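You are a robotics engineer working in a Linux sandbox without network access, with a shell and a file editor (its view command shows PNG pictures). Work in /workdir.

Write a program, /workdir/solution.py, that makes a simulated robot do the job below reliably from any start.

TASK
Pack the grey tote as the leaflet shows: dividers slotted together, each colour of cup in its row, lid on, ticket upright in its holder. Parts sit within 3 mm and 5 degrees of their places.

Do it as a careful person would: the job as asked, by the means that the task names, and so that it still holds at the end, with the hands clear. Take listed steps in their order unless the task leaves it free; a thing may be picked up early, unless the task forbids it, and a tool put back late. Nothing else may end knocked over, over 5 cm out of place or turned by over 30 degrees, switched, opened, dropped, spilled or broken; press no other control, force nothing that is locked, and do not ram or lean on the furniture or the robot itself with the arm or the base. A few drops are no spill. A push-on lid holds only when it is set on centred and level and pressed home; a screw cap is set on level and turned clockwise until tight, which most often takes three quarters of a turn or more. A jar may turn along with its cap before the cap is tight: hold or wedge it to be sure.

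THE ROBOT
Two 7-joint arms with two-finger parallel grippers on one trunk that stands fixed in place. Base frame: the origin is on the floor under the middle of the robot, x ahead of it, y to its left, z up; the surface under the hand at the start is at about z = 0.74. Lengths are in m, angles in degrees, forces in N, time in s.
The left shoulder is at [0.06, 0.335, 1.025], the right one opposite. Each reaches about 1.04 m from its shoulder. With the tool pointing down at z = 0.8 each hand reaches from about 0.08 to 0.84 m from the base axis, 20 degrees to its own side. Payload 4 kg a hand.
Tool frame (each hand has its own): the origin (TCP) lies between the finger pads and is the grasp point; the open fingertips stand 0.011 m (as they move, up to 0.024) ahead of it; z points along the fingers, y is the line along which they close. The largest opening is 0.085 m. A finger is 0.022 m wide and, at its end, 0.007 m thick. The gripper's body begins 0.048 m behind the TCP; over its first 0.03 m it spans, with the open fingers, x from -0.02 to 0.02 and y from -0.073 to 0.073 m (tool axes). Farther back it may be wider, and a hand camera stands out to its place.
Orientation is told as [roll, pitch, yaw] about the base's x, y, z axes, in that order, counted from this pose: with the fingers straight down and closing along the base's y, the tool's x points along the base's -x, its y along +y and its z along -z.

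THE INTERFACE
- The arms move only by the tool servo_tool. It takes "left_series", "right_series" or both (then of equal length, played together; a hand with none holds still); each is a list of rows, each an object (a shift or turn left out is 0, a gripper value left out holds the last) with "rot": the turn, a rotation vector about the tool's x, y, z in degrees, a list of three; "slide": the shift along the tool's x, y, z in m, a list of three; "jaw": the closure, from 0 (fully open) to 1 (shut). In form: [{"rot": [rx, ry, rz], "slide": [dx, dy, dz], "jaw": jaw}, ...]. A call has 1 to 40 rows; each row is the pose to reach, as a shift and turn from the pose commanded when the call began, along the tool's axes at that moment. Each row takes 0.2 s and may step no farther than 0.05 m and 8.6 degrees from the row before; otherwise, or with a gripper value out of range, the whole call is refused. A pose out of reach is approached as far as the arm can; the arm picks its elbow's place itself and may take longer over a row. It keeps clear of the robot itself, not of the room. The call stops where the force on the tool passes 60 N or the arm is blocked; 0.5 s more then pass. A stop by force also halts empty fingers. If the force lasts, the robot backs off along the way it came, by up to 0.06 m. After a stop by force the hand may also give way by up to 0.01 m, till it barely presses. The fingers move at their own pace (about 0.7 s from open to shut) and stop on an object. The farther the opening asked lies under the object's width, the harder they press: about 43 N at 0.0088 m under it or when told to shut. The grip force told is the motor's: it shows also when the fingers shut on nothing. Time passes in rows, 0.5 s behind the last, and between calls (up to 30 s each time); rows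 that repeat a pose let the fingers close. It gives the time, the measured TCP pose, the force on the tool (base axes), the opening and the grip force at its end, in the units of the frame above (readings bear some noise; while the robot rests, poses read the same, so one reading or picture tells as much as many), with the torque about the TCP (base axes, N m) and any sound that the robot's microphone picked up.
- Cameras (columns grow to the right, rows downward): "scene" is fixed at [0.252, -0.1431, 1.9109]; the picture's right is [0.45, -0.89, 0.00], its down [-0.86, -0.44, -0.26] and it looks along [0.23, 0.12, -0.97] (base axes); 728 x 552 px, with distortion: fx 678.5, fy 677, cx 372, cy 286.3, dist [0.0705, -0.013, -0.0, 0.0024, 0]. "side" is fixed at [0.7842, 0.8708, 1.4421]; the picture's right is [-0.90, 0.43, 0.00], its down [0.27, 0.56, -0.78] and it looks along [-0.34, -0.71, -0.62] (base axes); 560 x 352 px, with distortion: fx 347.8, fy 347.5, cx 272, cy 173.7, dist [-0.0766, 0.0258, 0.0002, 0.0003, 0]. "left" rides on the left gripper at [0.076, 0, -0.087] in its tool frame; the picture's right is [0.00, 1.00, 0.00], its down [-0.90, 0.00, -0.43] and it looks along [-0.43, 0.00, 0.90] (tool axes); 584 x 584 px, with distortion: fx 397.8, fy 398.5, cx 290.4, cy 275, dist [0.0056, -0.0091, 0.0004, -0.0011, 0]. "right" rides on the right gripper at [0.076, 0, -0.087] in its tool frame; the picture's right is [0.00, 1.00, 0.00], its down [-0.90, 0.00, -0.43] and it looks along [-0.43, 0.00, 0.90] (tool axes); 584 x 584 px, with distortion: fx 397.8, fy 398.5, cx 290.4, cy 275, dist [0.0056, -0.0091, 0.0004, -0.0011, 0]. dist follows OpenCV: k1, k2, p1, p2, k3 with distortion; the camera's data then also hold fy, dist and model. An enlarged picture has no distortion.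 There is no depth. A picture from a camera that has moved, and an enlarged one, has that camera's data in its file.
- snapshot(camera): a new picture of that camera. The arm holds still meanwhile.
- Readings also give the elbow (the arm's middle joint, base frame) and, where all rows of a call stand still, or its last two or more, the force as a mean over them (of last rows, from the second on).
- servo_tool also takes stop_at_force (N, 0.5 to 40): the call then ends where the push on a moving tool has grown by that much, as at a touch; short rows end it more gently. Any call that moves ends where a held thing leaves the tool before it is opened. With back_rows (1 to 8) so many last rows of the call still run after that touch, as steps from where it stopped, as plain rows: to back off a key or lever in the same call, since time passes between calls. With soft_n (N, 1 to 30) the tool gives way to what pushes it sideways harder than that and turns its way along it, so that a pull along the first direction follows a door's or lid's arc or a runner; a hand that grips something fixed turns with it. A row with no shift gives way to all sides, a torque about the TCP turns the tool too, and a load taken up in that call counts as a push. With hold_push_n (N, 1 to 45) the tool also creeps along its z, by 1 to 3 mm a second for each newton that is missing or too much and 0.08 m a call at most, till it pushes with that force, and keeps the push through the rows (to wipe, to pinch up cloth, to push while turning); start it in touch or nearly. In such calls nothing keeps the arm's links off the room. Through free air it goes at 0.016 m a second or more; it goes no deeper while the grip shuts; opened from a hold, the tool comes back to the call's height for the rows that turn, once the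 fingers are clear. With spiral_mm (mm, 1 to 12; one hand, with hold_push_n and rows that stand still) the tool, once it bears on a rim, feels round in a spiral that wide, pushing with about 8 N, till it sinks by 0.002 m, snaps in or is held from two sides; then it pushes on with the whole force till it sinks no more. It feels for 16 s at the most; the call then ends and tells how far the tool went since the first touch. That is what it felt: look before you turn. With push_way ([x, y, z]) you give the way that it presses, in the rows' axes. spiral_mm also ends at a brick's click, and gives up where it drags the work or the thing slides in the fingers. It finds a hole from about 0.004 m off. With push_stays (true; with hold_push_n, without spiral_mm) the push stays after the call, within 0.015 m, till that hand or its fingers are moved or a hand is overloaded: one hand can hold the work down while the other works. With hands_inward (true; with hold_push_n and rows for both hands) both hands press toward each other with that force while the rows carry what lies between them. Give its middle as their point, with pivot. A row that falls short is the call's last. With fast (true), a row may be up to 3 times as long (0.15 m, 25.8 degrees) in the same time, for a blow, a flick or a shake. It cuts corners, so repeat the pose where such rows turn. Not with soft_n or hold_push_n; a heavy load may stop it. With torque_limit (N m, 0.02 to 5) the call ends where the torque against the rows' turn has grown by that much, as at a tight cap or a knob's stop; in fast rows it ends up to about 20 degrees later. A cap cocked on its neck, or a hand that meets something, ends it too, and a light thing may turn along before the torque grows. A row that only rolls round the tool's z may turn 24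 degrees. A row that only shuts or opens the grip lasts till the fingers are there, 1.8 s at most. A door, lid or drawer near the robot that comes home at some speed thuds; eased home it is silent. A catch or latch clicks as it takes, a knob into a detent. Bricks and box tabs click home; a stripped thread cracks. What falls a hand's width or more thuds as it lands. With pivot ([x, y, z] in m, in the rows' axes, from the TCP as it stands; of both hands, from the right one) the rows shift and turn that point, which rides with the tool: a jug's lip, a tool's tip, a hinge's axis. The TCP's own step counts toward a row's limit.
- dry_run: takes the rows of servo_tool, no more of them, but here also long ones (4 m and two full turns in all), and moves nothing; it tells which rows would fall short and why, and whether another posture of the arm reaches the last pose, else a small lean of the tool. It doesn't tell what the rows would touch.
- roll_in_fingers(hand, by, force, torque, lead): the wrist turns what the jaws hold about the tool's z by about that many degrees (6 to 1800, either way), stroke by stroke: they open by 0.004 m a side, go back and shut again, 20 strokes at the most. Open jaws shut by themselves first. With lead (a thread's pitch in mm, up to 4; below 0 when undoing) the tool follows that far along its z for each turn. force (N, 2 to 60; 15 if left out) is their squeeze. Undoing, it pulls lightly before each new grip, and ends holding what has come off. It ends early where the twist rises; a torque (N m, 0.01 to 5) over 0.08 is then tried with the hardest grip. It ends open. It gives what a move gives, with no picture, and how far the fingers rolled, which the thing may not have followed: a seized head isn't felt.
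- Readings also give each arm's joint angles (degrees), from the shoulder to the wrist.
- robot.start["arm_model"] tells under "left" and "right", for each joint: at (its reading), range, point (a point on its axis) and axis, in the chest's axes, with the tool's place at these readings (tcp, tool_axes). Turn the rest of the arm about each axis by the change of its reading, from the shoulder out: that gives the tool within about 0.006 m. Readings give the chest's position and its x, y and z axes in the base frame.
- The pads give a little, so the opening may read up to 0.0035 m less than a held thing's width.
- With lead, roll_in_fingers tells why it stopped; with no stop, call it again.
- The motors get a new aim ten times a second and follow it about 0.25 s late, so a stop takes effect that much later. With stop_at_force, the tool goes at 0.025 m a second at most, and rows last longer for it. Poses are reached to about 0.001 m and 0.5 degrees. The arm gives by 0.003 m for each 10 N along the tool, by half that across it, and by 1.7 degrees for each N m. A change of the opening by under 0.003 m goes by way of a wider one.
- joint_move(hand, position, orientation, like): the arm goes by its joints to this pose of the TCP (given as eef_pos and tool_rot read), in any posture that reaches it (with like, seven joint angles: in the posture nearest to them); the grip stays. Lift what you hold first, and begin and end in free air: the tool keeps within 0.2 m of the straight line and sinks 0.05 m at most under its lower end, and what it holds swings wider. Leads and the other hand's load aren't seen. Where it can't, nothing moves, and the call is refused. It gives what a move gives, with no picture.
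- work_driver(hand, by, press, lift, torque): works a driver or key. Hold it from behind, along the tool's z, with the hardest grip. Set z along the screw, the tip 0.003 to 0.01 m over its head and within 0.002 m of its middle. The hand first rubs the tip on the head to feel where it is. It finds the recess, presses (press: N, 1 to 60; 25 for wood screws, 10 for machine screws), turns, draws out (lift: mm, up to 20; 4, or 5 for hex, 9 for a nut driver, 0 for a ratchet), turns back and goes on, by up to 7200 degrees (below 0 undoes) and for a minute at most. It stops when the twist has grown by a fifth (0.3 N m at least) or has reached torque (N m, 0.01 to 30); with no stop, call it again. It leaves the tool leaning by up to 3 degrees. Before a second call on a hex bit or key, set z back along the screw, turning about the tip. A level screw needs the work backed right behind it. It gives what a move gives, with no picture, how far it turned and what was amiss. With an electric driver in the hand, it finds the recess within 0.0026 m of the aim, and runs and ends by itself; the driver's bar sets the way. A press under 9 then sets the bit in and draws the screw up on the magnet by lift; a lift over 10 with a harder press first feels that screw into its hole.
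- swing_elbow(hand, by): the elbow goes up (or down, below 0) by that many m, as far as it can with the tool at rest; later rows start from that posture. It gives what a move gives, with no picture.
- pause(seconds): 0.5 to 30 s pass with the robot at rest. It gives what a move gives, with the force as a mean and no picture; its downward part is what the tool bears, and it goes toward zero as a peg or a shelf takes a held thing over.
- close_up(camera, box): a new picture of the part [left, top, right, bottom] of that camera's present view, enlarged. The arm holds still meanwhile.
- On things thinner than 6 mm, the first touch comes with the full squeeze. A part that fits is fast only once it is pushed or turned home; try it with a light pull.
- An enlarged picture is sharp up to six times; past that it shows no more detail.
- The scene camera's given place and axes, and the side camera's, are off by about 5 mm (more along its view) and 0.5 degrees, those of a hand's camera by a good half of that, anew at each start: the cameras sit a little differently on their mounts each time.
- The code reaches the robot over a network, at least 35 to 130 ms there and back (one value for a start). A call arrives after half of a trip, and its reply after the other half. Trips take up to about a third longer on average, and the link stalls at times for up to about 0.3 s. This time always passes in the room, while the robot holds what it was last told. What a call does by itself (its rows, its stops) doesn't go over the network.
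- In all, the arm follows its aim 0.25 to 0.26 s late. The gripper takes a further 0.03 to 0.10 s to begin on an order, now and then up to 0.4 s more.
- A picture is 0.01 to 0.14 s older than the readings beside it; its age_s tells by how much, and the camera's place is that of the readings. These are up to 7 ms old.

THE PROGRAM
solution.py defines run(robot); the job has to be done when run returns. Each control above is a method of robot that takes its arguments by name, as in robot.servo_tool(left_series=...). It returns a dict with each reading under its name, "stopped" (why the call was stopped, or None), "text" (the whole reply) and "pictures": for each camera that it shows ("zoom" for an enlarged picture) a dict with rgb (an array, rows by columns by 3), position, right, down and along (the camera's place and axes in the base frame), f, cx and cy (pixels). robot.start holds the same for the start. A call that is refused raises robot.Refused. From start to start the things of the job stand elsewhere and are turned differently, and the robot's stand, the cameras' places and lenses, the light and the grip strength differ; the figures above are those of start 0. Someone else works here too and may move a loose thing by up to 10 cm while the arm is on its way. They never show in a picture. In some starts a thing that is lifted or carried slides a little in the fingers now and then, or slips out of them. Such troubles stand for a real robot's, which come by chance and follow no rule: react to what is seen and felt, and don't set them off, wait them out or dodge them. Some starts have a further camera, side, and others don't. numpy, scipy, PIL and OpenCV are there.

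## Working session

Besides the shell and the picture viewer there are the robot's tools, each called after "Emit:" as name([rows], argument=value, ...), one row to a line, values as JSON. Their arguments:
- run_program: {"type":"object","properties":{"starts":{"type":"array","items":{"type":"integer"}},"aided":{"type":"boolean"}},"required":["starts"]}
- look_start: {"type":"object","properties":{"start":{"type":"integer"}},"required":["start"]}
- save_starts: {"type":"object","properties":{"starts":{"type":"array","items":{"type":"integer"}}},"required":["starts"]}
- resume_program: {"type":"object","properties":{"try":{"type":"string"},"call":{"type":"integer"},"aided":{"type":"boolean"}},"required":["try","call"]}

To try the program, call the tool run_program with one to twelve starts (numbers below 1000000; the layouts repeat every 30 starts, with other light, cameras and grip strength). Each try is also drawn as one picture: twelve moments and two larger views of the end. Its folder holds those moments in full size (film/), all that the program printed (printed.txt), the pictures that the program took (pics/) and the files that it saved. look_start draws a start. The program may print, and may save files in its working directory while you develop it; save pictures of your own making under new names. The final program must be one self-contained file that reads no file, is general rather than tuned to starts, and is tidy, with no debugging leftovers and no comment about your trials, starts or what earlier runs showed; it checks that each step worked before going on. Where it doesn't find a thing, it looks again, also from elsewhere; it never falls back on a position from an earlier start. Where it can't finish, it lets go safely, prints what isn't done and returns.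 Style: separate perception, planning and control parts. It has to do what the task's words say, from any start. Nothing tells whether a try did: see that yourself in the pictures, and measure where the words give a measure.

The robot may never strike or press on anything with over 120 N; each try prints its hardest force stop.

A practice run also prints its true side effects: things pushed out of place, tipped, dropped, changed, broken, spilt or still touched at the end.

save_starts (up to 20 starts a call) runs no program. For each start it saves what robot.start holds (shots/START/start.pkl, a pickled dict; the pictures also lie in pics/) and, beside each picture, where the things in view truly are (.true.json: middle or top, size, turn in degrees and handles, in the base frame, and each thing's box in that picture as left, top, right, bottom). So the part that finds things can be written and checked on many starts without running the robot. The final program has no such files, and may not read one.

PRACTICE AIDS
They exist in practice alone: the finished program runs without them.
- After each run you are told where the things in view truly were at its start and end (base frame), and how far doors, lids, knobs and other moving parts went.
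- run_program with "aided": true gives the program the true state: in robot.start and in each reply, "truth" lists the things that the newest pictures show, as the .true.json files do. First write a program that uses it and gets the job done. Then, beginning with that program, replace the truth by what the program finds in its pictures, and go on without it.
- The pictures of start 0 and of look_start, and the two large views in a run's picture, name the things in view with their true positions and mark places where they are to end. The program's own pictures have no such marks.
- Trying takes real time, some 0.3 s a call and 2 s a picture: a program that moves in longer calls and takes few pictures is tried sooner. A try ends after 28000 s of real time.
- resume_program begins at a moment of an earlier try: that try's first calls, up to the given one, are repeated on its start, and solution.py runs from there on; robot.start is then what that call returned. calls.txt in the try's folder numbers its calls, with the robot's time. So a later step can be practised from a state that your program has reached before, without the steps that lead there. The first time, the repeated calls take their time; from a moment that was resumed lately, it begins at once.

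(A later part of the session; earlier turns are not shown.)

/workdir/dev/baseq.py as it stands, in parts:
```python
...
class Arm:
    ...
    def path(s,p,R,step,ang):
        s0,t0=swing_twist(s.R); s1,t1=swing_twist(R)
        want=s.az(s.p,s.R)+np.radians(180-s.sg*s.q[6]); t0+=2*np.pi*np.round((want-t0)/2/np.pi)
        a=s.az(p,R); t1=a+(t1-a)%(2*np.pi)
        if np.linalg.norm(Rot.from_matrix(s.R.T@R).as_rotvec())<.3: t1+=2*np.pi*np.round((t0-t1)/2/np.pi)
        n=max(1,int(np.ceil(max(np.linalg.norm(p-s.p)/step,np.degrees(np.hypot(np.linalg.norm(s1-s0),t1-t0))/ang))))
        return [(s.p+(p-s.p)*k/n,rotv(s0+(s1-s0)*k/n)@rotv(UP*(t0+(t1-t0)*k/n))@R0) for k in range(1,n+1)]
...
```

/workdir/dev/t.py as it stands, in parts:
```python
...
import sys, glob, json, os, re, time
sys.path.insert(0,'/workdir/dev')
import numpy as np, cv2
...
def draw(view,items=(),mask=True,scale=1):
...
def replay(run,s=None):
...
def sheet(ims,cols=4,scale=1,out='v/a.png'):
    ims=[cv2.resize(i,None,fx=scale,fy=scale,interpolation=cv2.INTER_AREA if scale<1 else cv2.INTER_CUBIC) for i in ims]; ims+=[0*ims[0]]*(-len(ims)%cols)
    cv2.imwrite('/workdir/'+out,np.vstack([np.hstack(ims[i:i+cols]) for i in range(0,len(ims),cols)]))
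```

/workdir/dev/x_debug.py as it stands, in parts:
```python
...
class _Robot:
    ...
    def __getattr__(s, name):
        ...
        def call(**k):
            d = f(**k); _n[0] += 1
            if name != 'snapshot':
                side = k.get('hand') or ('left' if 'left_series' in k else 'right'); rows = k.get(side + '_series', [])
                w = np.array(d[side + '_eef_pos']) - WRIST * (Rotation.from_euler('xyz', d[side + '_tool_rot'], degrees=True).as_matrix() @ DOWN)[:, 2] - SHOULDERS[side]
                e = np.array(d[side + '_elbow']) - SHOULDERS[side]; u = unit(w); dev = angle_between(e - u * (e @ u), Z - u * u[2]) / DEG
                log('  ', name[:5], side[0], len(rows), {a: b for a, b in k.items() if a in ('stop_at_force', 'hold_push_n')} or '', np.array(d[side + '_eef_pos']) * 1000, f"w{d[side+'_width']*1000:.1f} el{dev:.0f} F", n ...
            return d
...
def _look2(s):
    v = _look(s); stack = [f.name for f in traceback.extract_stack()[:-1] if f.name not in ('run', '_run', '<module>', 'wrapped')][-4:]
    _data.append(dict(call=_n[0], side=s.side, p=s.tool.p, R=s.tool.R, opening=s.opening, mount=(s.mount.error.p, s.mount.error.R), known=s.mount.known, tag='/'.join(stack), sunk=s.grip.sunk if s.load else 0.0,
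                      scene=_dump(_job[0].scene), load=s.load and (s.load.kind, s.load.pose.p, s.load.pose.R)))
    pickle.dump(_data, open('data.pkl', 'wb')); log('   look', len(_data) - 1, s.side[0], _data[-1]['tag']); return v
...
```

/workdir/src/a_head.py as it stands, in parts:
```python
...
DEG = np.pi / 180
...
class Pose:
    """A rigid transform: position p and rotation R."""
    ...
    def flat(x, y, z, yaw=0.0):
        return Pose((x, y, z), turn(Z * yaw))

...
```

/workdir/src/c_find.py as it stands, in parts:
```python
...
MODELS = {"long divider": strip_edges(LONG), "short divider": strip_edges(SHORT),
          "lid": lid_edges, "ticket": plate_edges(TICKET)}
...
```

View /workdir/runs/015_start0/film.png

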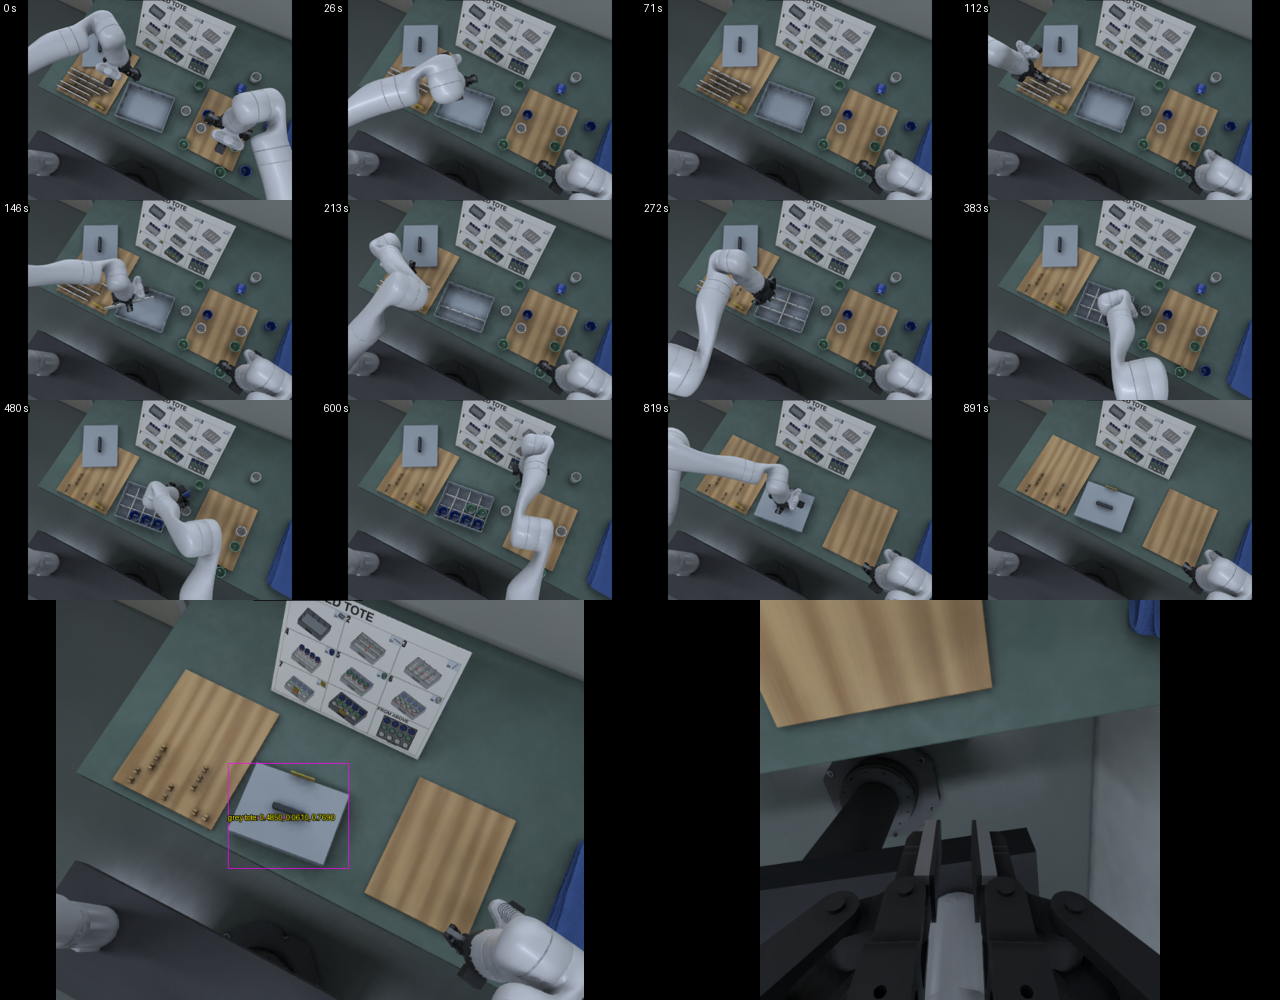

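```bash
cd /workdir && awk -F'[][]' '$2>=104 && $2<=126' runs/015_start1/log.txt | cut -c1-125; echo; awk -F'[][]' '$2>=48 && $2<=57' runs/015_start0/log.txt | cut -c1-200;  echo; awk -F'[][]' '$2>=491 && $2<=497' runs/015_start4/log.txt | cut -c1-200
```

```text
[104]    look 26 l _run_module_as_main/_run_code/pack_divider/look_at
[104] TOTE [587.6 -18.7 740. ] yaw 24.6 tilt 0.0
[104] NOTE divider [ 0.   0.   0.5 -0.   0.   0. ] 0.82 120.0
[104] STEP pack_divider short divider t=328 cpu=34
[104] TAKE short divider [496.1 349.6 748.5] yaw -89.5 tilt 0.0 left cost 1.79 free 0.012 pitch -0
[105]    servo l 16  [439.6 348.2 964.2] w12.2 el4 F [ 0.5  0.  -0.1]  
[106]    look 27 l pack_divider/take/close_views/look_at
[106] MEASURE short divider [495.9 348.9 748.5] yaw -89.4 tilt 0.0 shift [-0.2 -0.7  0. ]
[107]    servo l 15  [496.7 348.3 852.6] w12.2 el24 F [ 0.   0.  -1.4]  
[108]    look 28 l _run_module_as_main/_run_code/pack_divider/take
[108] MEASURE short divider [496.5 348.7 748.6] yaw -89.6 tilt 0.0 shift [ 0.6 -0.2  0.1]
[109]    servo l 4  [496.7 349.7 812.6] w12.2 el24 F [ 0.6  0.7 -0.4]  
[110]    servo l 1  [496.7 349.5 813.8] w12.2 el24 F [-0.4 -0.2  0.2]  
[111]    servo l 2 {'stop_at_force': 6} [497.1 348.3 784.2] w12.2 el23 F [0.  0.  0.2]  
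[111] LOWER left -0.9
[112]    servo l 1  [497.  348.2 784.3] w12.2 el23 F [-0.2 -0.5  0.1]  
[113]    servo l 1  [496.4 348.7 785.4] w12.2 el23 F [ 0.4  0.  -0.1]  
[114]    servo l 1  [495.4 349.6 784.5] w12.2 el24 F [ 0.4 -0.3 -0.5]  
[115]    servo l 1  [496.6 348.7 784.7] w12.2 el23 F [-0.1 -0.7  0.1]  
[116]    servo l 1  [496.6 348.8 784.7] w2.6 el23 F [-0.7 -0.3 -0.2]  
[117]    servo l 7  [495.7 349.9 867.2] w2.6 el24 F [-0.1 -0.5  0.4]  
[118]    servo l 20  [575.7  28.1 866.9] w2.6 el4 F [0.4 0.6 0.1]  
[119]    servo l 3  [587.4 -19.  867.8] w2.6 el0 F [ 0.1 -0.6 -0.3]  
[120]    look 29 l _run_module_as_main/_run_code/pack_divider/bring
[120] TOTE [587.5 -18.3 740. ] yaw 24.7 tilt 0.0
[121]    servo l 2  [587.7 -19.  845.6] w2.6 el1 F [ 0.2 -0.4  0.3]  
[122]    servo l 4 {'stop_at_force': 15} [587.9 -19.2 807.9] w2.6 el0 F [-0.5  0.2  1.4] STOP stopped in row 4 (left hand): t
[122] LOWER left 29.4
[123]    servo l 5  [587.3 -19.  867. ] w2.6 el1 F [0.7 0.  0.4]  
[124]    servo l 1  [587.6 -17.5 865.4] w2.6 el0 F [-1.  -0.3 -0.4]  
[125]    look 30 l _run_module_as_main/_run_code/pack_divider/bring
[125] TOTE [586.6 -18.4 740. ] yaw 24.8 tilt 0.0
[126]    servo l 2  [587.  -16.9 844.6] w2.6 el1 F [ 0.5  0.1 -0.1]  

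[48]    servo l 20  [445.  340.  963.2] w85.2 el4 F [0.7 0.2 0.2]  
[49]    servo l 2  [438.  362.8 964.2] w85.2 el3 F [0.  0.  0.2]  
[50]    look 19 l pack_divider/take/close_views/look_at
[50] MEASURE long divider [493.2 365.1 748. ] yaw 89.6 tilt 0.0 shift [ 0.4 -1.7  0. ]
[51]    servo l 15  [493.4 365.8 854.1] w12.3 el0 F [ 0.3  0.7 -0.1]  
[52]    look 20 l _run_module_as_main/_run_code/pack_divider/take
[52] MEASURE long divider [493.  365.1 748.1] yaw 89.6 tilt 0.0 shift [-0.1 -0.   0.1]
[53]    servo l 4  [492.6 365.8 814.6] w12.3 el1 F [ 0.6  0.4 -0.2]  
[54]    servo l 2 {'stop_at_force': 6} [492.8 365.5 784.9] w12.3 el1 F [ 0.2 -0.3  0.3]  
[54] LOWER left 0.3
[55]    servo l 1  [492.8 365.5 785.1] w2.8 el1 F [-0.8 -0.6  0.1]  
[56]    servo l 7  [492.6 366.  855.9] w0.0 el1 F [-0.7 -0.9  0.6] STOP stopped in row 7 (left hand): the held thing left the tool; the commanded pose is now the measured one 
[56] SETBACK take it slipped out of the fingers
[56] STEP regroup t=210 cpu=30
[57]    servo l 1  [492.3 366.4 855. ] w11.8 el1 F [-0.4  0.   0.1]  
[57] STEP pack_divider long divider t=211 cpu=30
[57] TAKE long divider [466.3 361.9 747.8] yaw 89.4 tilt 0.0 left cost 1.73 free 0.012 pitch -0

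[491]    look 83 r _run_module_as_main/_run_code/pack_cup/set_cup
[491] TOTE [695.6  -9.1 740. ] yaw -96.1 tilt 0.0
[491] NOTE cup [ 0.  -0.4 -0.3 -0.  -0.   0. ] 0.96
[491] STEP pack_cup white t=1298 cpu=85
[491] TAKE white cup [ 476.4 -368.   760.4] yaw 179.9 tilt 85.8 left cost 1.77 free 0.06 pitch -45
[492]    servo r 14  [ 360.2 -381.3  979.3] w0.0 el6 F [ 0.3  0.4 -0.9]  
[493]    servo l 20  [388.9 -88.9 910.6] w0.0 el5 F [1.  0.  0.6]  
[494]    servo l 7  [ 423.1 -320.3  880.2] w0.0 el2 F [-0.2 -1.1  0.1]  
[495]    look 84 l stage_cup/take/close_views/look_at
[495] MEASURE white cup [ 477.7 -367.6  758.7] yaw 179.9 tilt 86.0 shift [ 1.3  0.4 -1.7]
[496]    servo l 14  [ 433.1 -327.8  877.4] w60.3 el6 F [3.6 9.8 3.2]  
[496] SETBACK take the left arm did not get there: None
[496] STEP regroup t=1316 cpu=86
[496] STEP pack_cup white t=1316 cpu=86
[496] TAKE white cup [ 477.7 -367.6  758.7] yaw 179.9 tilt 86.0 left cost 1.97 free 0.06 pitch -33
[497]    servo l 3  [ 424.  -322.7  875.1] w60.3 el5 F [ 0.3  3.9 -1.8]  
```

```bash
cd /workdir && sed -i "s/if f.name not in ('run', '_run', '<module>', 'wrapped')/if f.name not in ('run', '_run', '<module>', 'wrapped', '_run_code', '_run_module_as_main', 'run_path', '_run_module_code', 'look_at')/; s/'STOP ' + d\['stopped'\] if/'STOP ' + d['stopped'][:75] if/" dev/x_debug.py; grep 'look ' runs/015_start0/log.txt | grep set_cup | head -8; cat > /tmp/t5.py <<'E'
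import sys; sys.path.insert(0,'/workdir/dev')
from t import *
V=replay('015',1); v=V[27]; p=Pose.flat(.496,.352,.748,91*DEG)
a=draw(v,[(p,MODELS['short divider'])],mask=False,scale=2)[250:834,292:876]
V=replay('015',0); ims=[a]
for i in range(len(V)):
    if 'set_cup' in V[i].tag and 'take' not in V[i].tag and len(ims)<8:
        ims.append(draw(V[i],mask=True))
sheet(ims,4,.8)
E
python3 /tmp/t5.py
```

```text
[187]    look 48 r _run_code/pack_cup/set_cup/take
[193]    look 49 r _run_code/pack_cup/set_cup/bring
[206]    look 50 r _run_module_as_main/_run_code/pack_cup/set_cup
[208]    look 51 r _run_code/pack_cup/set_cup/take
[214]    look 52 r _run_code/pack_cup/set_cup/bring
[219]    look 53 r _run_module_as_main/_run_code/pack_cup/set_cup
[221]    look 54 r _run_code/pack_cup/set_cup/take
[231]    look 55 r _run_code/pack_cup/set_cup/bring
```

View /workdir/v/a.png

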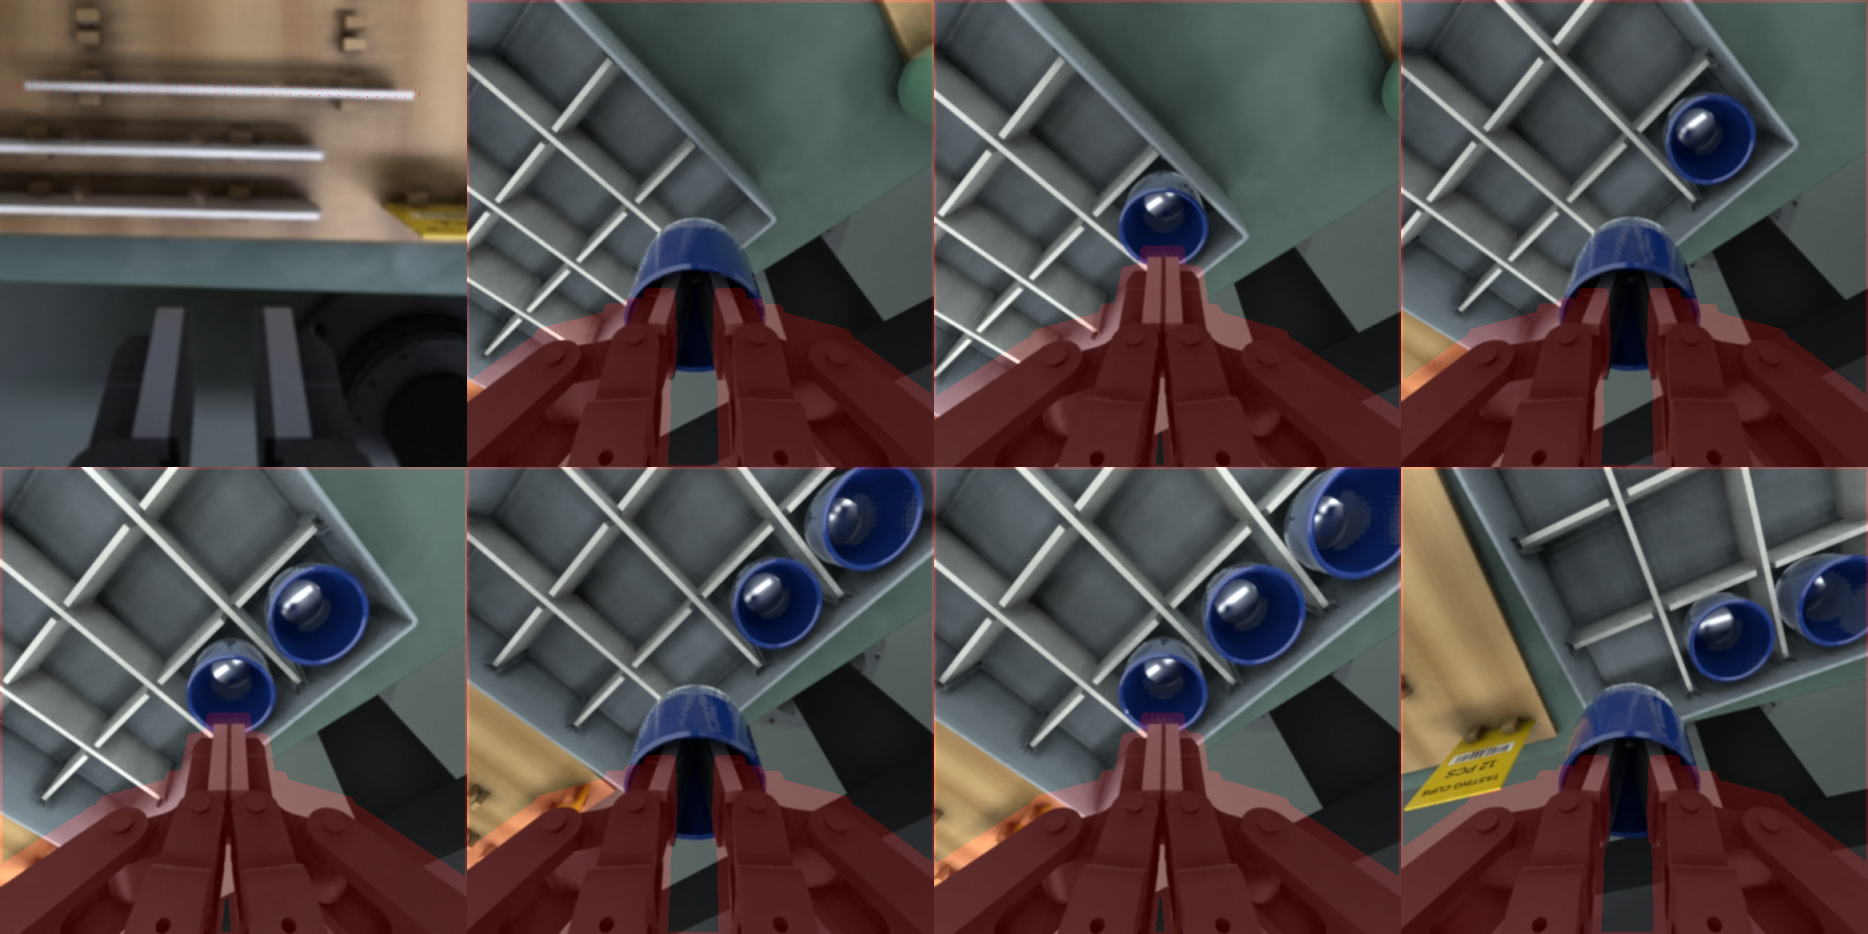

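```bash
cd /workdir && ls && ls src dev && wc -l src/*.py dev/*.py && cat src/a_head.py
```

```text
dev
pics
runs
shots
solution.py
src
start0
v
dev:
base.py
baseq.py
build.sh
cal0.py
cal0L.npy
cal1.py
m1.py
m2.py
meas.py
mont.py
t.py
util.py
x_collect.py
x_debug.py

src:
a_head.py
b_view.py
c_find.py
e_plan.py
g_control.py
j_job.py
   211 src/a_head.py
   286 src/b_view.py
   386 src/c_find.py
   358 src/e_plan.py
   118 src/g_control.py
   383 src/j_job.py
    48 dev/base.py
    48 dev/baseq.py
    47 dev/cal0.py
     6 dev/cal1.py
    18 dev/m1.py
    17 dev/m2.py
    22 dev/meas.py
    18 dev/mont.py
    54 dev/t.py
    28 dev/util.py
    47 dev/x_collect.py
    58 dev/x_debug.py
  2153 total
"""Packs the grey tote: dividers, cups by colour, lid and ticket.

After the shared geometry and the sizes of the parts, the file has four
parts: perception (pictures to poses), planning (reach, clearance, grips and
viewpoints), control (the arms) and the job itself. Lengths are in metres and
angles in radians unless a name says otherwise.
"""
import functools
import itertools
from dataclasses import dataclass, field, replace

import cv2
import numpy as np
from scipy import fft
from scipy.spatial.transform import Rotation

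# ================================================================= geometry

X, Y, Z = np.eye(3)
MM = 0.001
DEG = np.pi / 180


def norm(v):
    return np.linalg.norm(v, axis=-1)


def unit(v):
    return v / np.maximum(norm(v), 1e-12)[..., None]


def turn(vector):
    """Rotation matrix of a rotation vector."""
    return cv2.Rodrigues(np.asarray(vector, float))[0]


def turn_vector(matrix):
    return Rotation.from_matrix(matrix).as_rotvec()


def angle_between(a, b):
    return np.arctan2(norm(np.cross(a, b)), np.dot(a, b))


def swing(a, b):
    """Rotation vector of the shortest turn that takes direction a to b."""
    return unit(np.cross(a, b)) * angle_between(a, b)


def wrap(angle, period=2 * np.pi):
    return (angle + period / 2) % period - period / 2


def heading(v):
    return np.arctan2(v[1], v[0])


def level(angle):
    """Level unit vector with this heading."""
    return np.array([np.cos(angle), np.sin(angle), 0.0])


def corners(low, high):
    return np.array(list(itertools.product(*zip(low, high))), float)


def circle(radius, height, count=32):
    angles = np.arange(count) * 2 * np.pi / count
    return np.stack([radius * np.cos(angles), radius * np.sin(angles), np.full(count, height)], 1)


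class Pose:
    """A rigid transform: position p and rotation R."""

    def __init__(self, p=(0, 0, 0), R=None):
        self.p = np.array(p, float)
        self.R = np.eye(3) if R is None else np.array(R, float)

    @staticmethod
    def flat(x, y, z, yaw=0.0):
        return Pose((x, y, z), turn(Z * yaw))

    @staticmethod
    def of(step):
        """The pose made of a shift (three values) and a rotation vector."""
        return Pose(step[:3], turn(step[3:]))

    def __matmul__(self, other):
        return Pose(self.p + self.R @ other.p, self.R @ other.R)

    def __call__(self, points):
        return np.asarray(points) @ self.R.T + self.p

    def local(self, points):
        return (np.asarray(points) - self.p) @ self.R

    def inverse(self):
        return Pose(-self.R.T @ self.p, self.R.T)

    def shifted(self, by):
        return Pose(self.p + by, self.R)

    def step_to(self, other):
        """Shift and rotation vector, in this pose's axes, that lead to the other."""
        return np.concatenate([self.local(other.p), turn_vector(self.R.T @ other.R)])

    @property
    def yaw(self):
        return heading(self.R[:, 0])

    @property
    def tilt(self):
        return angle_between(self.R[:, 2], Z)


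HALF_TURN = Pose.flat(0, 0, 0, np.pi)

# ============================================================ the work's sizes
# Each part's frame has its origin under the middle of the part, z up and x
# along its length. The tote's ticket holder is on its -y wall.

TABLE = 0.74
BOARD = 8 * MM
TOTE = np.array([235, 177, 58]) * MM
TOTE_WALL, TOTE_FLOOR, PITCH = 3 * MM, 4 * MM, 58 * MM
HOLDER_LOW, HOLDER_HIGH = np.array([-34, -95.5, 9]) * MM, np.array([34, -88.5, 35]) * MM
LONG, SHORT = np.array([228, 3, 36]) * MM, np.array([170, 3, 36]) * MM
DIVIDERS = {"long divider": LONG, "short divider": SHORT}
LID, LID_PLUG = np.array([235, 177, 9]) * MM, 6 * MM
HANDLE = np.array([80, 14, 18]) * MM
TICKET = np.array([60, 1.5, 70]) * MM
CUP_HEIGHT, CUP_RADIUS, CUP_BORE = 46 * MM, 23 * MM, 20.5 * MM
CUP_PROFILE = np.array([(0, 14.5), (2, 14.5), (8, 20), (22, 22.4), (35, 22.9), (46, 23)]) * MM
LEAFLET = np.array([155, 410, 260]) * MM

# Where the parts belong, in the tote's frame.
DIVIDER_PLACES = ([("long divider", Pose.flat(0, y * PITCH, TOTE_FLOOR)) for y in (0.5, -0.5)]
                  + [("short divider", Pose.flat(x * PITCH, 0, TOTE_FLOOR, np.pi / 2)) for x in (0, -1, 1)])
CUP_PLACES = [(colour, Pose.flat(x * PITCH, y * PITCH, TOTE_FLOOR))
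              for colour, y in (("blue", 1), ("green", 0), ("white", -1))
              for x in (-1.5, -0.5, 0.5, 1.5)]
LID_PLACE = Pose.flat(0, 0, TOTE[2] - LID_PLUG)
TICKET_PLACE = Pose((0, -90.4 * MM, 12 * MM), turn(X * -1.2 * DEG))


def block(size, base=0.0):
    """Low and high corner of a box that stands centred at this height."""
    return size * (-0.5, -0.5, 0) + Z * base, size * (0.5, 0.5, 1) + Z * base


CUP_POINTS = np.concatenate([circle(radius, height) for height, radius in CUP_PROFILE])
SOLIDS = {"long divider": [corners(*block(LONG))], "short divider": [corners(*block(SHORT))],
          "lid": [corners(*block(LID)), corners(*block(HANDLE, LID[2]))],
          "ticket": [corners(*block(TICKET))], "cup": [CUP_POINTS]}


@dataclass(eq=False)
class Part:
    """A thing to be packed; place is where it belongs in the tote, once it has been put there."""
    kind: str
    pose: Pose
    colour: str = ""
    place: Pose = None

    @property
    def name(self):
        return f"{self.colour} {self.kind}".strip()

    @property
    def solids(self):
        return [self.pose(points) for points in SOLIDS[self.kind]]

    @property
    def middle(self):
        return self.pose(Z * SOLIDS[self.kind][0][:, 2].max() / 2)

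    @property
    def upright(self):
        return self.pose.tilt < 15 * DEG


# ============================================================ the hand's sizes

DOWN = np.diag([-1.0, 1.0, -1.0])
CAMERA = Pose((0.076, 0, -0.087), np.array([[0, 1, 0], [-0.9028, 0, -0.43], [-0.43, 0, 0.9028]]).T)


def fingertip(opening):
    """How far the fingertips stand ahead of the TCP at this opening."""
    return np.sqrt(0.0571 ** 2 - (opening / 2 - 0.0049) ** 2) - 0.0325


def hand_parts(opening):
    """The hand as convex pieces, each given by its corners in the tool frame."""
    face, tip = opening / 2 / MM, fingertip(opening) / MM
    shut = 1 - opening / 0.085
    knee = (62 - 7 * shut ** 2, -87 + 23 * shut)
    outlines = [
        (11, [(face, tip), (face + 7, tip), (face + 7, tip - 37.5), (face, tip - 37.5)]),
        (7, [(face + 7, tip - 6), (face + 13.5, tip - 8), (face + 13.5, tip - 40), (face + 7, tip - 40)]),
        (14, [(face + 1, tip - 39), (face + 14, tip - 39), (face + 31, tip - 46), (face + 32, tip - 55),
              (face + 1, tip - 52)]),
        (19.5, [(face + 1, tip - 43), (face + 14, tip - 43), (22, -78), (6, -78)]),
        (14, [(face + 19, tip - 53), (face + 32, tip - 49), (knee[0] + 9, knee[1]), (knee[0], knee[1] - 8),
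              (30, -85), (22, -72)])]
    parts = [np.array([(x, side * y, z) for x in (-half, half) for y, z in outline])
             for half, outline in outlines for side in (-1, 1)]
    parts += [corners((-30, -38, -100), (30, 38, -64)), corners((-45, -45, -135), (45, 45, -100)),
              corners((58, -20, -120), (101, 20, -81)), corners((-56, -25, -126), (-28, 25, -82)),
              corners((-47, -47, -200), (83, 47, -135))]
    return [part * MM for part in parts]
```

```bash
cd /workdir && cat src/b_view.py
```

```text
# =============================================================== perception
# ---------------------------------------------------------------- pictures


class Mount:
    """How a hand's camera truly sits, against its given place."""

    SLACK = np.array([3 * MM] * 3 + [0.35 * DEG] * 3)

    def __init__(self):
        self.error = Pose()
        self.known = False


class View:
    """A picture of a hand's camera, with its geometry."""

    def __init__(self, picture, mount, opening, sunk=0.0):
        """sunk tells how far the fingertips are hidden inside what they hold."""
        self.rgb = cv2.GaussianBlur(picture["rgb"].astype(np.float32), (0, 0), 0.7)
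        self.slopes = [cv2.Sobel(self.rgb, -1, *order, scale=1 / 8) for order in ((1, 0), (0, 1))]
        left, _, right = np.linalg.svd(np.stack([picture[axis] for axis in ("right", "down", "along")], 1))
        self.given = Pose(picture["position"], left @ right)
        self.mount = mount
        self.focal = np.array([picture["f"], picture.get("fy", picture["f"])])
        self.centre = np.array([picture["cx"], picture["cy"]])
        self.lens = picture.get("dist", np.zeros(5))
        self.free = np.zeros(self.rgb.shape[:2], np.float32)
        self.free[3:-3, 3:-3] = 1
        tool = self.given @ CAMERA.inverse()
        for part in hand_parts(opening)[:11]:
            self.cover(tool(np.minimum(part, (1, 1, fingertip(opening) - sunk))), 5 if mount.known else 14)

    @property
    def camera(self):
        return self.given @ self.mount.error

    def project(self, points):
        local = self.camera.local(points)
        x, y = np.moveaxis(np.clip(local[..., :2] / np.maximum(local[..., 2:], 1e-3), -2, 2), -1, 0)
        k1, k2, p1, p2, k3 = self.lens
        r2 = np.minimum(x * x + y * y, 1.5)
        scale = 1 + r2 * (k1 + r2 * (k2 + r2 * k3))
        bent = (x * scale + 2 * p1 * x * y + p2 * (r2 + 2 * x * x),
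                y * scale + 2 * p2 * x * y + p1 * (r2 + 2 * y * y))
        return np.stack(bent, -1) * self.focal + self.centre

    def hull(self, points):
        """Pixels round the image of a convex thing, and which of its points they are."""
        pixels = self.project(points).astype(np.float32)
        order = cv2.convexHull(pixels, returnPoints=False).ravel()
        return pixels[order], order

    def cover(self, points, margin=3):
        """Marks the image of a convex thing as hiding what lies behind it."""
        outline = np.round(self.hull(points)[0]).astype(np.int32)
        cv2.fillConvexPoly(self.free, outline, 0)
        cv2.polylines(self.free, [outline], True, 0, 2 * margin)

    def without(self, *things):
        """A copy of this view in which these convex things are covered."""
        other = object.__new__(View)
        other.__dict__ = dict(self.__dict__, free=self.free.copy())
        for points in things:
            other.cover(points)
        return other

    @staticmethod
    def sample(image, pixels):
        grid = pixels.reshape(len(pixels), -1, 2).astype(np.float32)
        return cv2.remap(image, grid, None, cv2.INTER_LINEAR).reshape(pixels.shape[:-1] + image.shape[2:])

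    def shows(self, pixels):
        return self.sample(self.free, pixels) > 0.99

    def colours(self, points):
        """Colours at those of the points that the picture shows."""
        pixels = self.project(points)
        return self.sample(self.rgb, pixels)[self.shows(pixels)]

    def edge_strength(self, pixels, normals, bright):
        """How clearly an edge with these normals runs through the pixels.

        Where bright is not 0, it tells on which side the edge must be lighter.
        """
        gx, gy = (self.sample(slope, pixels) for slope in self.slopes)
        nx, ny = normals[..., :1], normals[..., 1:]
        across, along = gx * nx + gy * ny, gy * nx - gx * ny
        strength = np.where(bright == 0, norm(across) / np.sqrt(3), across.mean(-1) * bright)
        return strength - 0.5 * norm(along) / np.sqrt(3)


# ------------------------------------------------------------- edge models
# A model lists the edges that a view shows of a thing, in the thing's frame:
# an array of (point, tangent, way to the lighter side or 0) for each sample.


def line(start, end, bright=(0, 0, 0), spacing=4 * MM, trim=2 * MM):
    start, end = np.array(start, float), np.array(end, float)
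    length = norm(end - start)
    along = np.linspace(trim, length - trim, max(3, int(length / spacing)))
    way = (end - start) / length
    return np.stack(np.broadcast_arrays(start + along[:, None] * way, way, np.array(bright, float)), 1)


def ring(radius, height, bright=0, count=36):
    out = circle(1, 0, count)
    return np.stack([out * radius + Z * height, np.cross(Z, out), out * bright], 1)


def rectangle(size, height, bright=0, **style):
    """The four sides of a level rectangle, each with its outward direction."""
    for out, along in ((X, Y), (-X, Y), (Y, X), (-Y, X)):
        middle, half = out * size / 2 + Z * height, along * size / 2
        yield out, line(middle - half, middle + half, -out * bright, **style)


def outline(view, pose, points, count=56):
    """Edge samples round the image of a convex thing."""
    pixels, order = view.hull(pose(points))
    loop = points[np.append(order, order[0])]
    lengths = norm(np.roll(pixels, -1, 0) - pixels) + 1e-6
    ends = np.cumsum(lengths)
    at = (np.arange(count) + 0.5) / count * ends[-1]
    index = np.searchsorted(ends, at)
    sides = loop[index + 1] - loop[index]
    share = (ends[index] - at) / lengths[index]
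    return np.stack([loop[index + 1] - sides * share[:, None], unit(sides), np.zeros((count, 3))], 1)


def rim_edges(size, eye):
    """Top edges of a box that stand out against what lies below."""
    return [edges for out, edges in rectangle(size, size[2], trim=6 * MM) if out @ eye < abs(out) @ size / 2]


def tote_edges(view, pose):
    eye = pose.local(view.camera.p)
    edges = []
    for out, outer in rectangle(TOTE, TOTE[2], 1, trim=6 * MM):
        edges.append(outer if out @ eye < abs(out) @ TOTE / 2 else outer[::4])
    return np.concatenate(edges)


def lid_edges(view, pose):
    edges = rim_edges(LID, pose.local(view.camera.p))
    handle = outline(view, pose, corners(*block(HANDLE, LID[2])))
    return np.concatenate(edges + [handle])


def strip_edges(size):
    """Model of a divider seen from above: its top face is a light strip."""
    edges = np.concatenate([
        line((-size[0] / 2, side * size[1] / 2, size[2]), (size[0] / 2, side * size[1] / 2, size[2]), -side * Y)
        for side in (-1, 1)] + [
        line((side * size[0] / 2, -0.4 * MM, size[2]), (side * size[0] / 2, 0.4 * MM, size[2]), -side * X, trim=0)
        for side in (-1, 1)])
    return lambda view, pose: edges


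def plate_edges(size):
    points = corners(*block(size))
    return lambda view, pose: outline(view, pose, points, 90)


CUP_RIM, CUP_LIP = ring(CUP_RADIUS, CUP_HEIGHT), ring(CUP_BORE, CUP_HEIGHT, 1)


def cup_edges(view, pose):
    edges, eye = outline(view, pose, CUP_POINTS), pose.local(view.camera.p)
    if eye[2] - CUP_HEIGHT < 0.3 * norm(eye):
        return edges
    near = CUP_RIM[:, 0, :2] @ eye[:2] > CUP_RADIUS ** 2
    return np.concatenate([edges, CUP_RIM[near], CUP_LIP])


def cup_rim_edges(view, pose):
    return np.concatenate([CUP_RIM, CUP_LIP])


# ------------------------------------------------------------ fitting edges


def place_edges(view, pose, model):
    """A model's samples as points, pixels, image normals and lighter sides."""
    edges = model(view, pose)
    points = pose(edges[:, 0])
    pixels, ahead, aside = view.project(points + 1e-4 * np.stack([0 * points, *(
        edges[:, k] @ pose.R.T for k in (1, 2))]))
    normals = unit(ahead - pixels) @ [[0, 1], [-1, 0]]
    return points, pixels, normals, np.sign(((aside - pixels) * normals).sum(1))


def match_edges(view, pose, model, reach):
    """Seeks the picture's edge within reach (pixels) of each sample shown.

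    Gives the samples that found one (in the thing's frame), where they found
    it, their normals, and how many samples were shown.
    """
    points, pixels, normals, bright = place_edges(view, pose, model)
    shown = view.shows(pixels)
    if not shown.any():
        return np.zeros((0, 3)), np.zeros((0, 2)), np.zeros((0, 2)), 0
    points, pixels, normals, bright = points[shown], pixels[shown], normals[shown], bright[shown]
    offsets = np.arange(-np.ceil(reach) - 1, np.ceil(reach) + 1.1, 0.5)
    probes = pixels[:, None] + normals[:, None] * offsets[:, None]
    strength = view.edge_strength(probes, normals[:, None], bright[:, None])
    before, here, after = strength[:, :-4], strength[:, 2:-2], strength[:, 4:]
    peaks = (here >= strength[:, 1:-3]) & (here > strength[:, 3:-1]) & (here > 2.0)
    merit = np.sqrt(np.abs(here)) * peaks * np.exp(-0.7 * (offsets[2:-2] / reach) ** 2)
    best = np.arange(len(points)), merit.argmax(1)
    bend = np.minimum(before[best] - 2 * here[best] + after[best], -1e-6)
    offset = offsets[2:-2][best[1]] + np.clip(0.5 * (before[best] - after[best]) / bend, -0.5, 0.5)
    found = merit[best] > 0
    return pose.local(points[found]), (pixels + normals * offset[:, None])[found], normals[found], shown.sum()


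@dataclass
class Fit:
    pose: Pose
    support: float
    shown: int
    doubt: np.ndarray

    def good(self, support=0.6, shown=30):
        return self.support >= support and self.shown >= shown


def slack(x, y, z, roll, pitch, yaw):
    """How far a guess may be off, in mm and degrees along the thing's axes."""
    return np.array([x * MM, y * MM, z * MM, roll * DEG, pitch * DEG, yaw * DEG])


def fit_edges(views, model, guess, spread, reach=8.0, mounts=()):
    """Moves a model until its edges lie on those of the pictures.

    The given mounts are adjusted along with the pose.
    """
    pose, noise = guess, 1.0
    sigma = np.concatenate([spread] + [Mount.SLACK] * len(mounts))
    reaches = [reach * 0.6 ** k for k in range(8) if reach * 0.6 ** k > 2] + [2.0, 1.5]
    for span in reaches:
        matches = [match_edges(view, pose, model, span) for view in views]
        tolerance = span / 3
        for _ in range(4):
            rows, errors = [], []
            for view, (local, seen, normals, _) in zip(views, matches):
                points, camera = pose(local), view.camera
                rays = camera.local(points)
                pull = normals * view.focal / rays[:, 2:]
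                pull = np.column_stack([pull, -(pull * rays[:, :2]).sum(1) / rays[:, 2]])
                own = pull @ camera.R.T @ pose.R
                moves = np.hstack([pull, np.cross(rays, pull)])
                rows.append(np.hstack([own, np.cross(local, own)] + [-moves * (view.mount is m) for m in mounts]))
                errors.append(((view.project(points) - seen) * normals).sum(1))
            rows, errors = np.vstack(rows), np.concatenate(errors)
            weights = 1 / (1 + (errors / tolerance) ** 2) ** 2 / (noise * span / 1.5) ** 2
            drift = np.concatenate([guess.step_to(pose)] + [Pose().step_to(m.error) for m in mounts])
            stiffness = rows.T * weights @ rows + np.diag(sigma ** -2.0)
            step = -np.linalg.solve(stiffness, rows.T @ (weights * errors) + drift / sigma ** 2)
            pose = pose @ Pose.of(step[:6])
            for k, mount in enumerate(mounts, 1):
                mount.error = mount.error @ Pose.of(step[6 * k:6 * k + 6])
    shown = sum(match[3] for match in matches)
    support = (np.abs(errors) < 0.8).sum() / max(shown, 1)
    return Fit(pose, support, shown, np.sqrt(np.diag(np.linalg.inv(stiffness))))


def scan(views, model, pose, shifts):
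    """How well a model's edges are borne out at each of these small shifts."""
    total, count = np.zeros(len(shifts)), np.zeros(len(shifts))
    for view in views:
        points, pixels, normals, bright = place_edges(view, pose, model)
        middle = points.mean(0)
        probes = pixels + (view.project(middle + shifts) - view.project(middle))[:, None]
        strength = np.maximum(view.edge_strength(probes, normals, bright), 0)
        shown = view.shows(probes)
        total += (strength / (strength + 5) * shown).sum(1)
        count += shown.sum(1)
    return total / (count + 15)


def level_shifts(span, step):
    ticks = np.arange(-span, span + step / 2, step)
    return np.array([(x, y, 0) for x in ticks for y in ticks])
```

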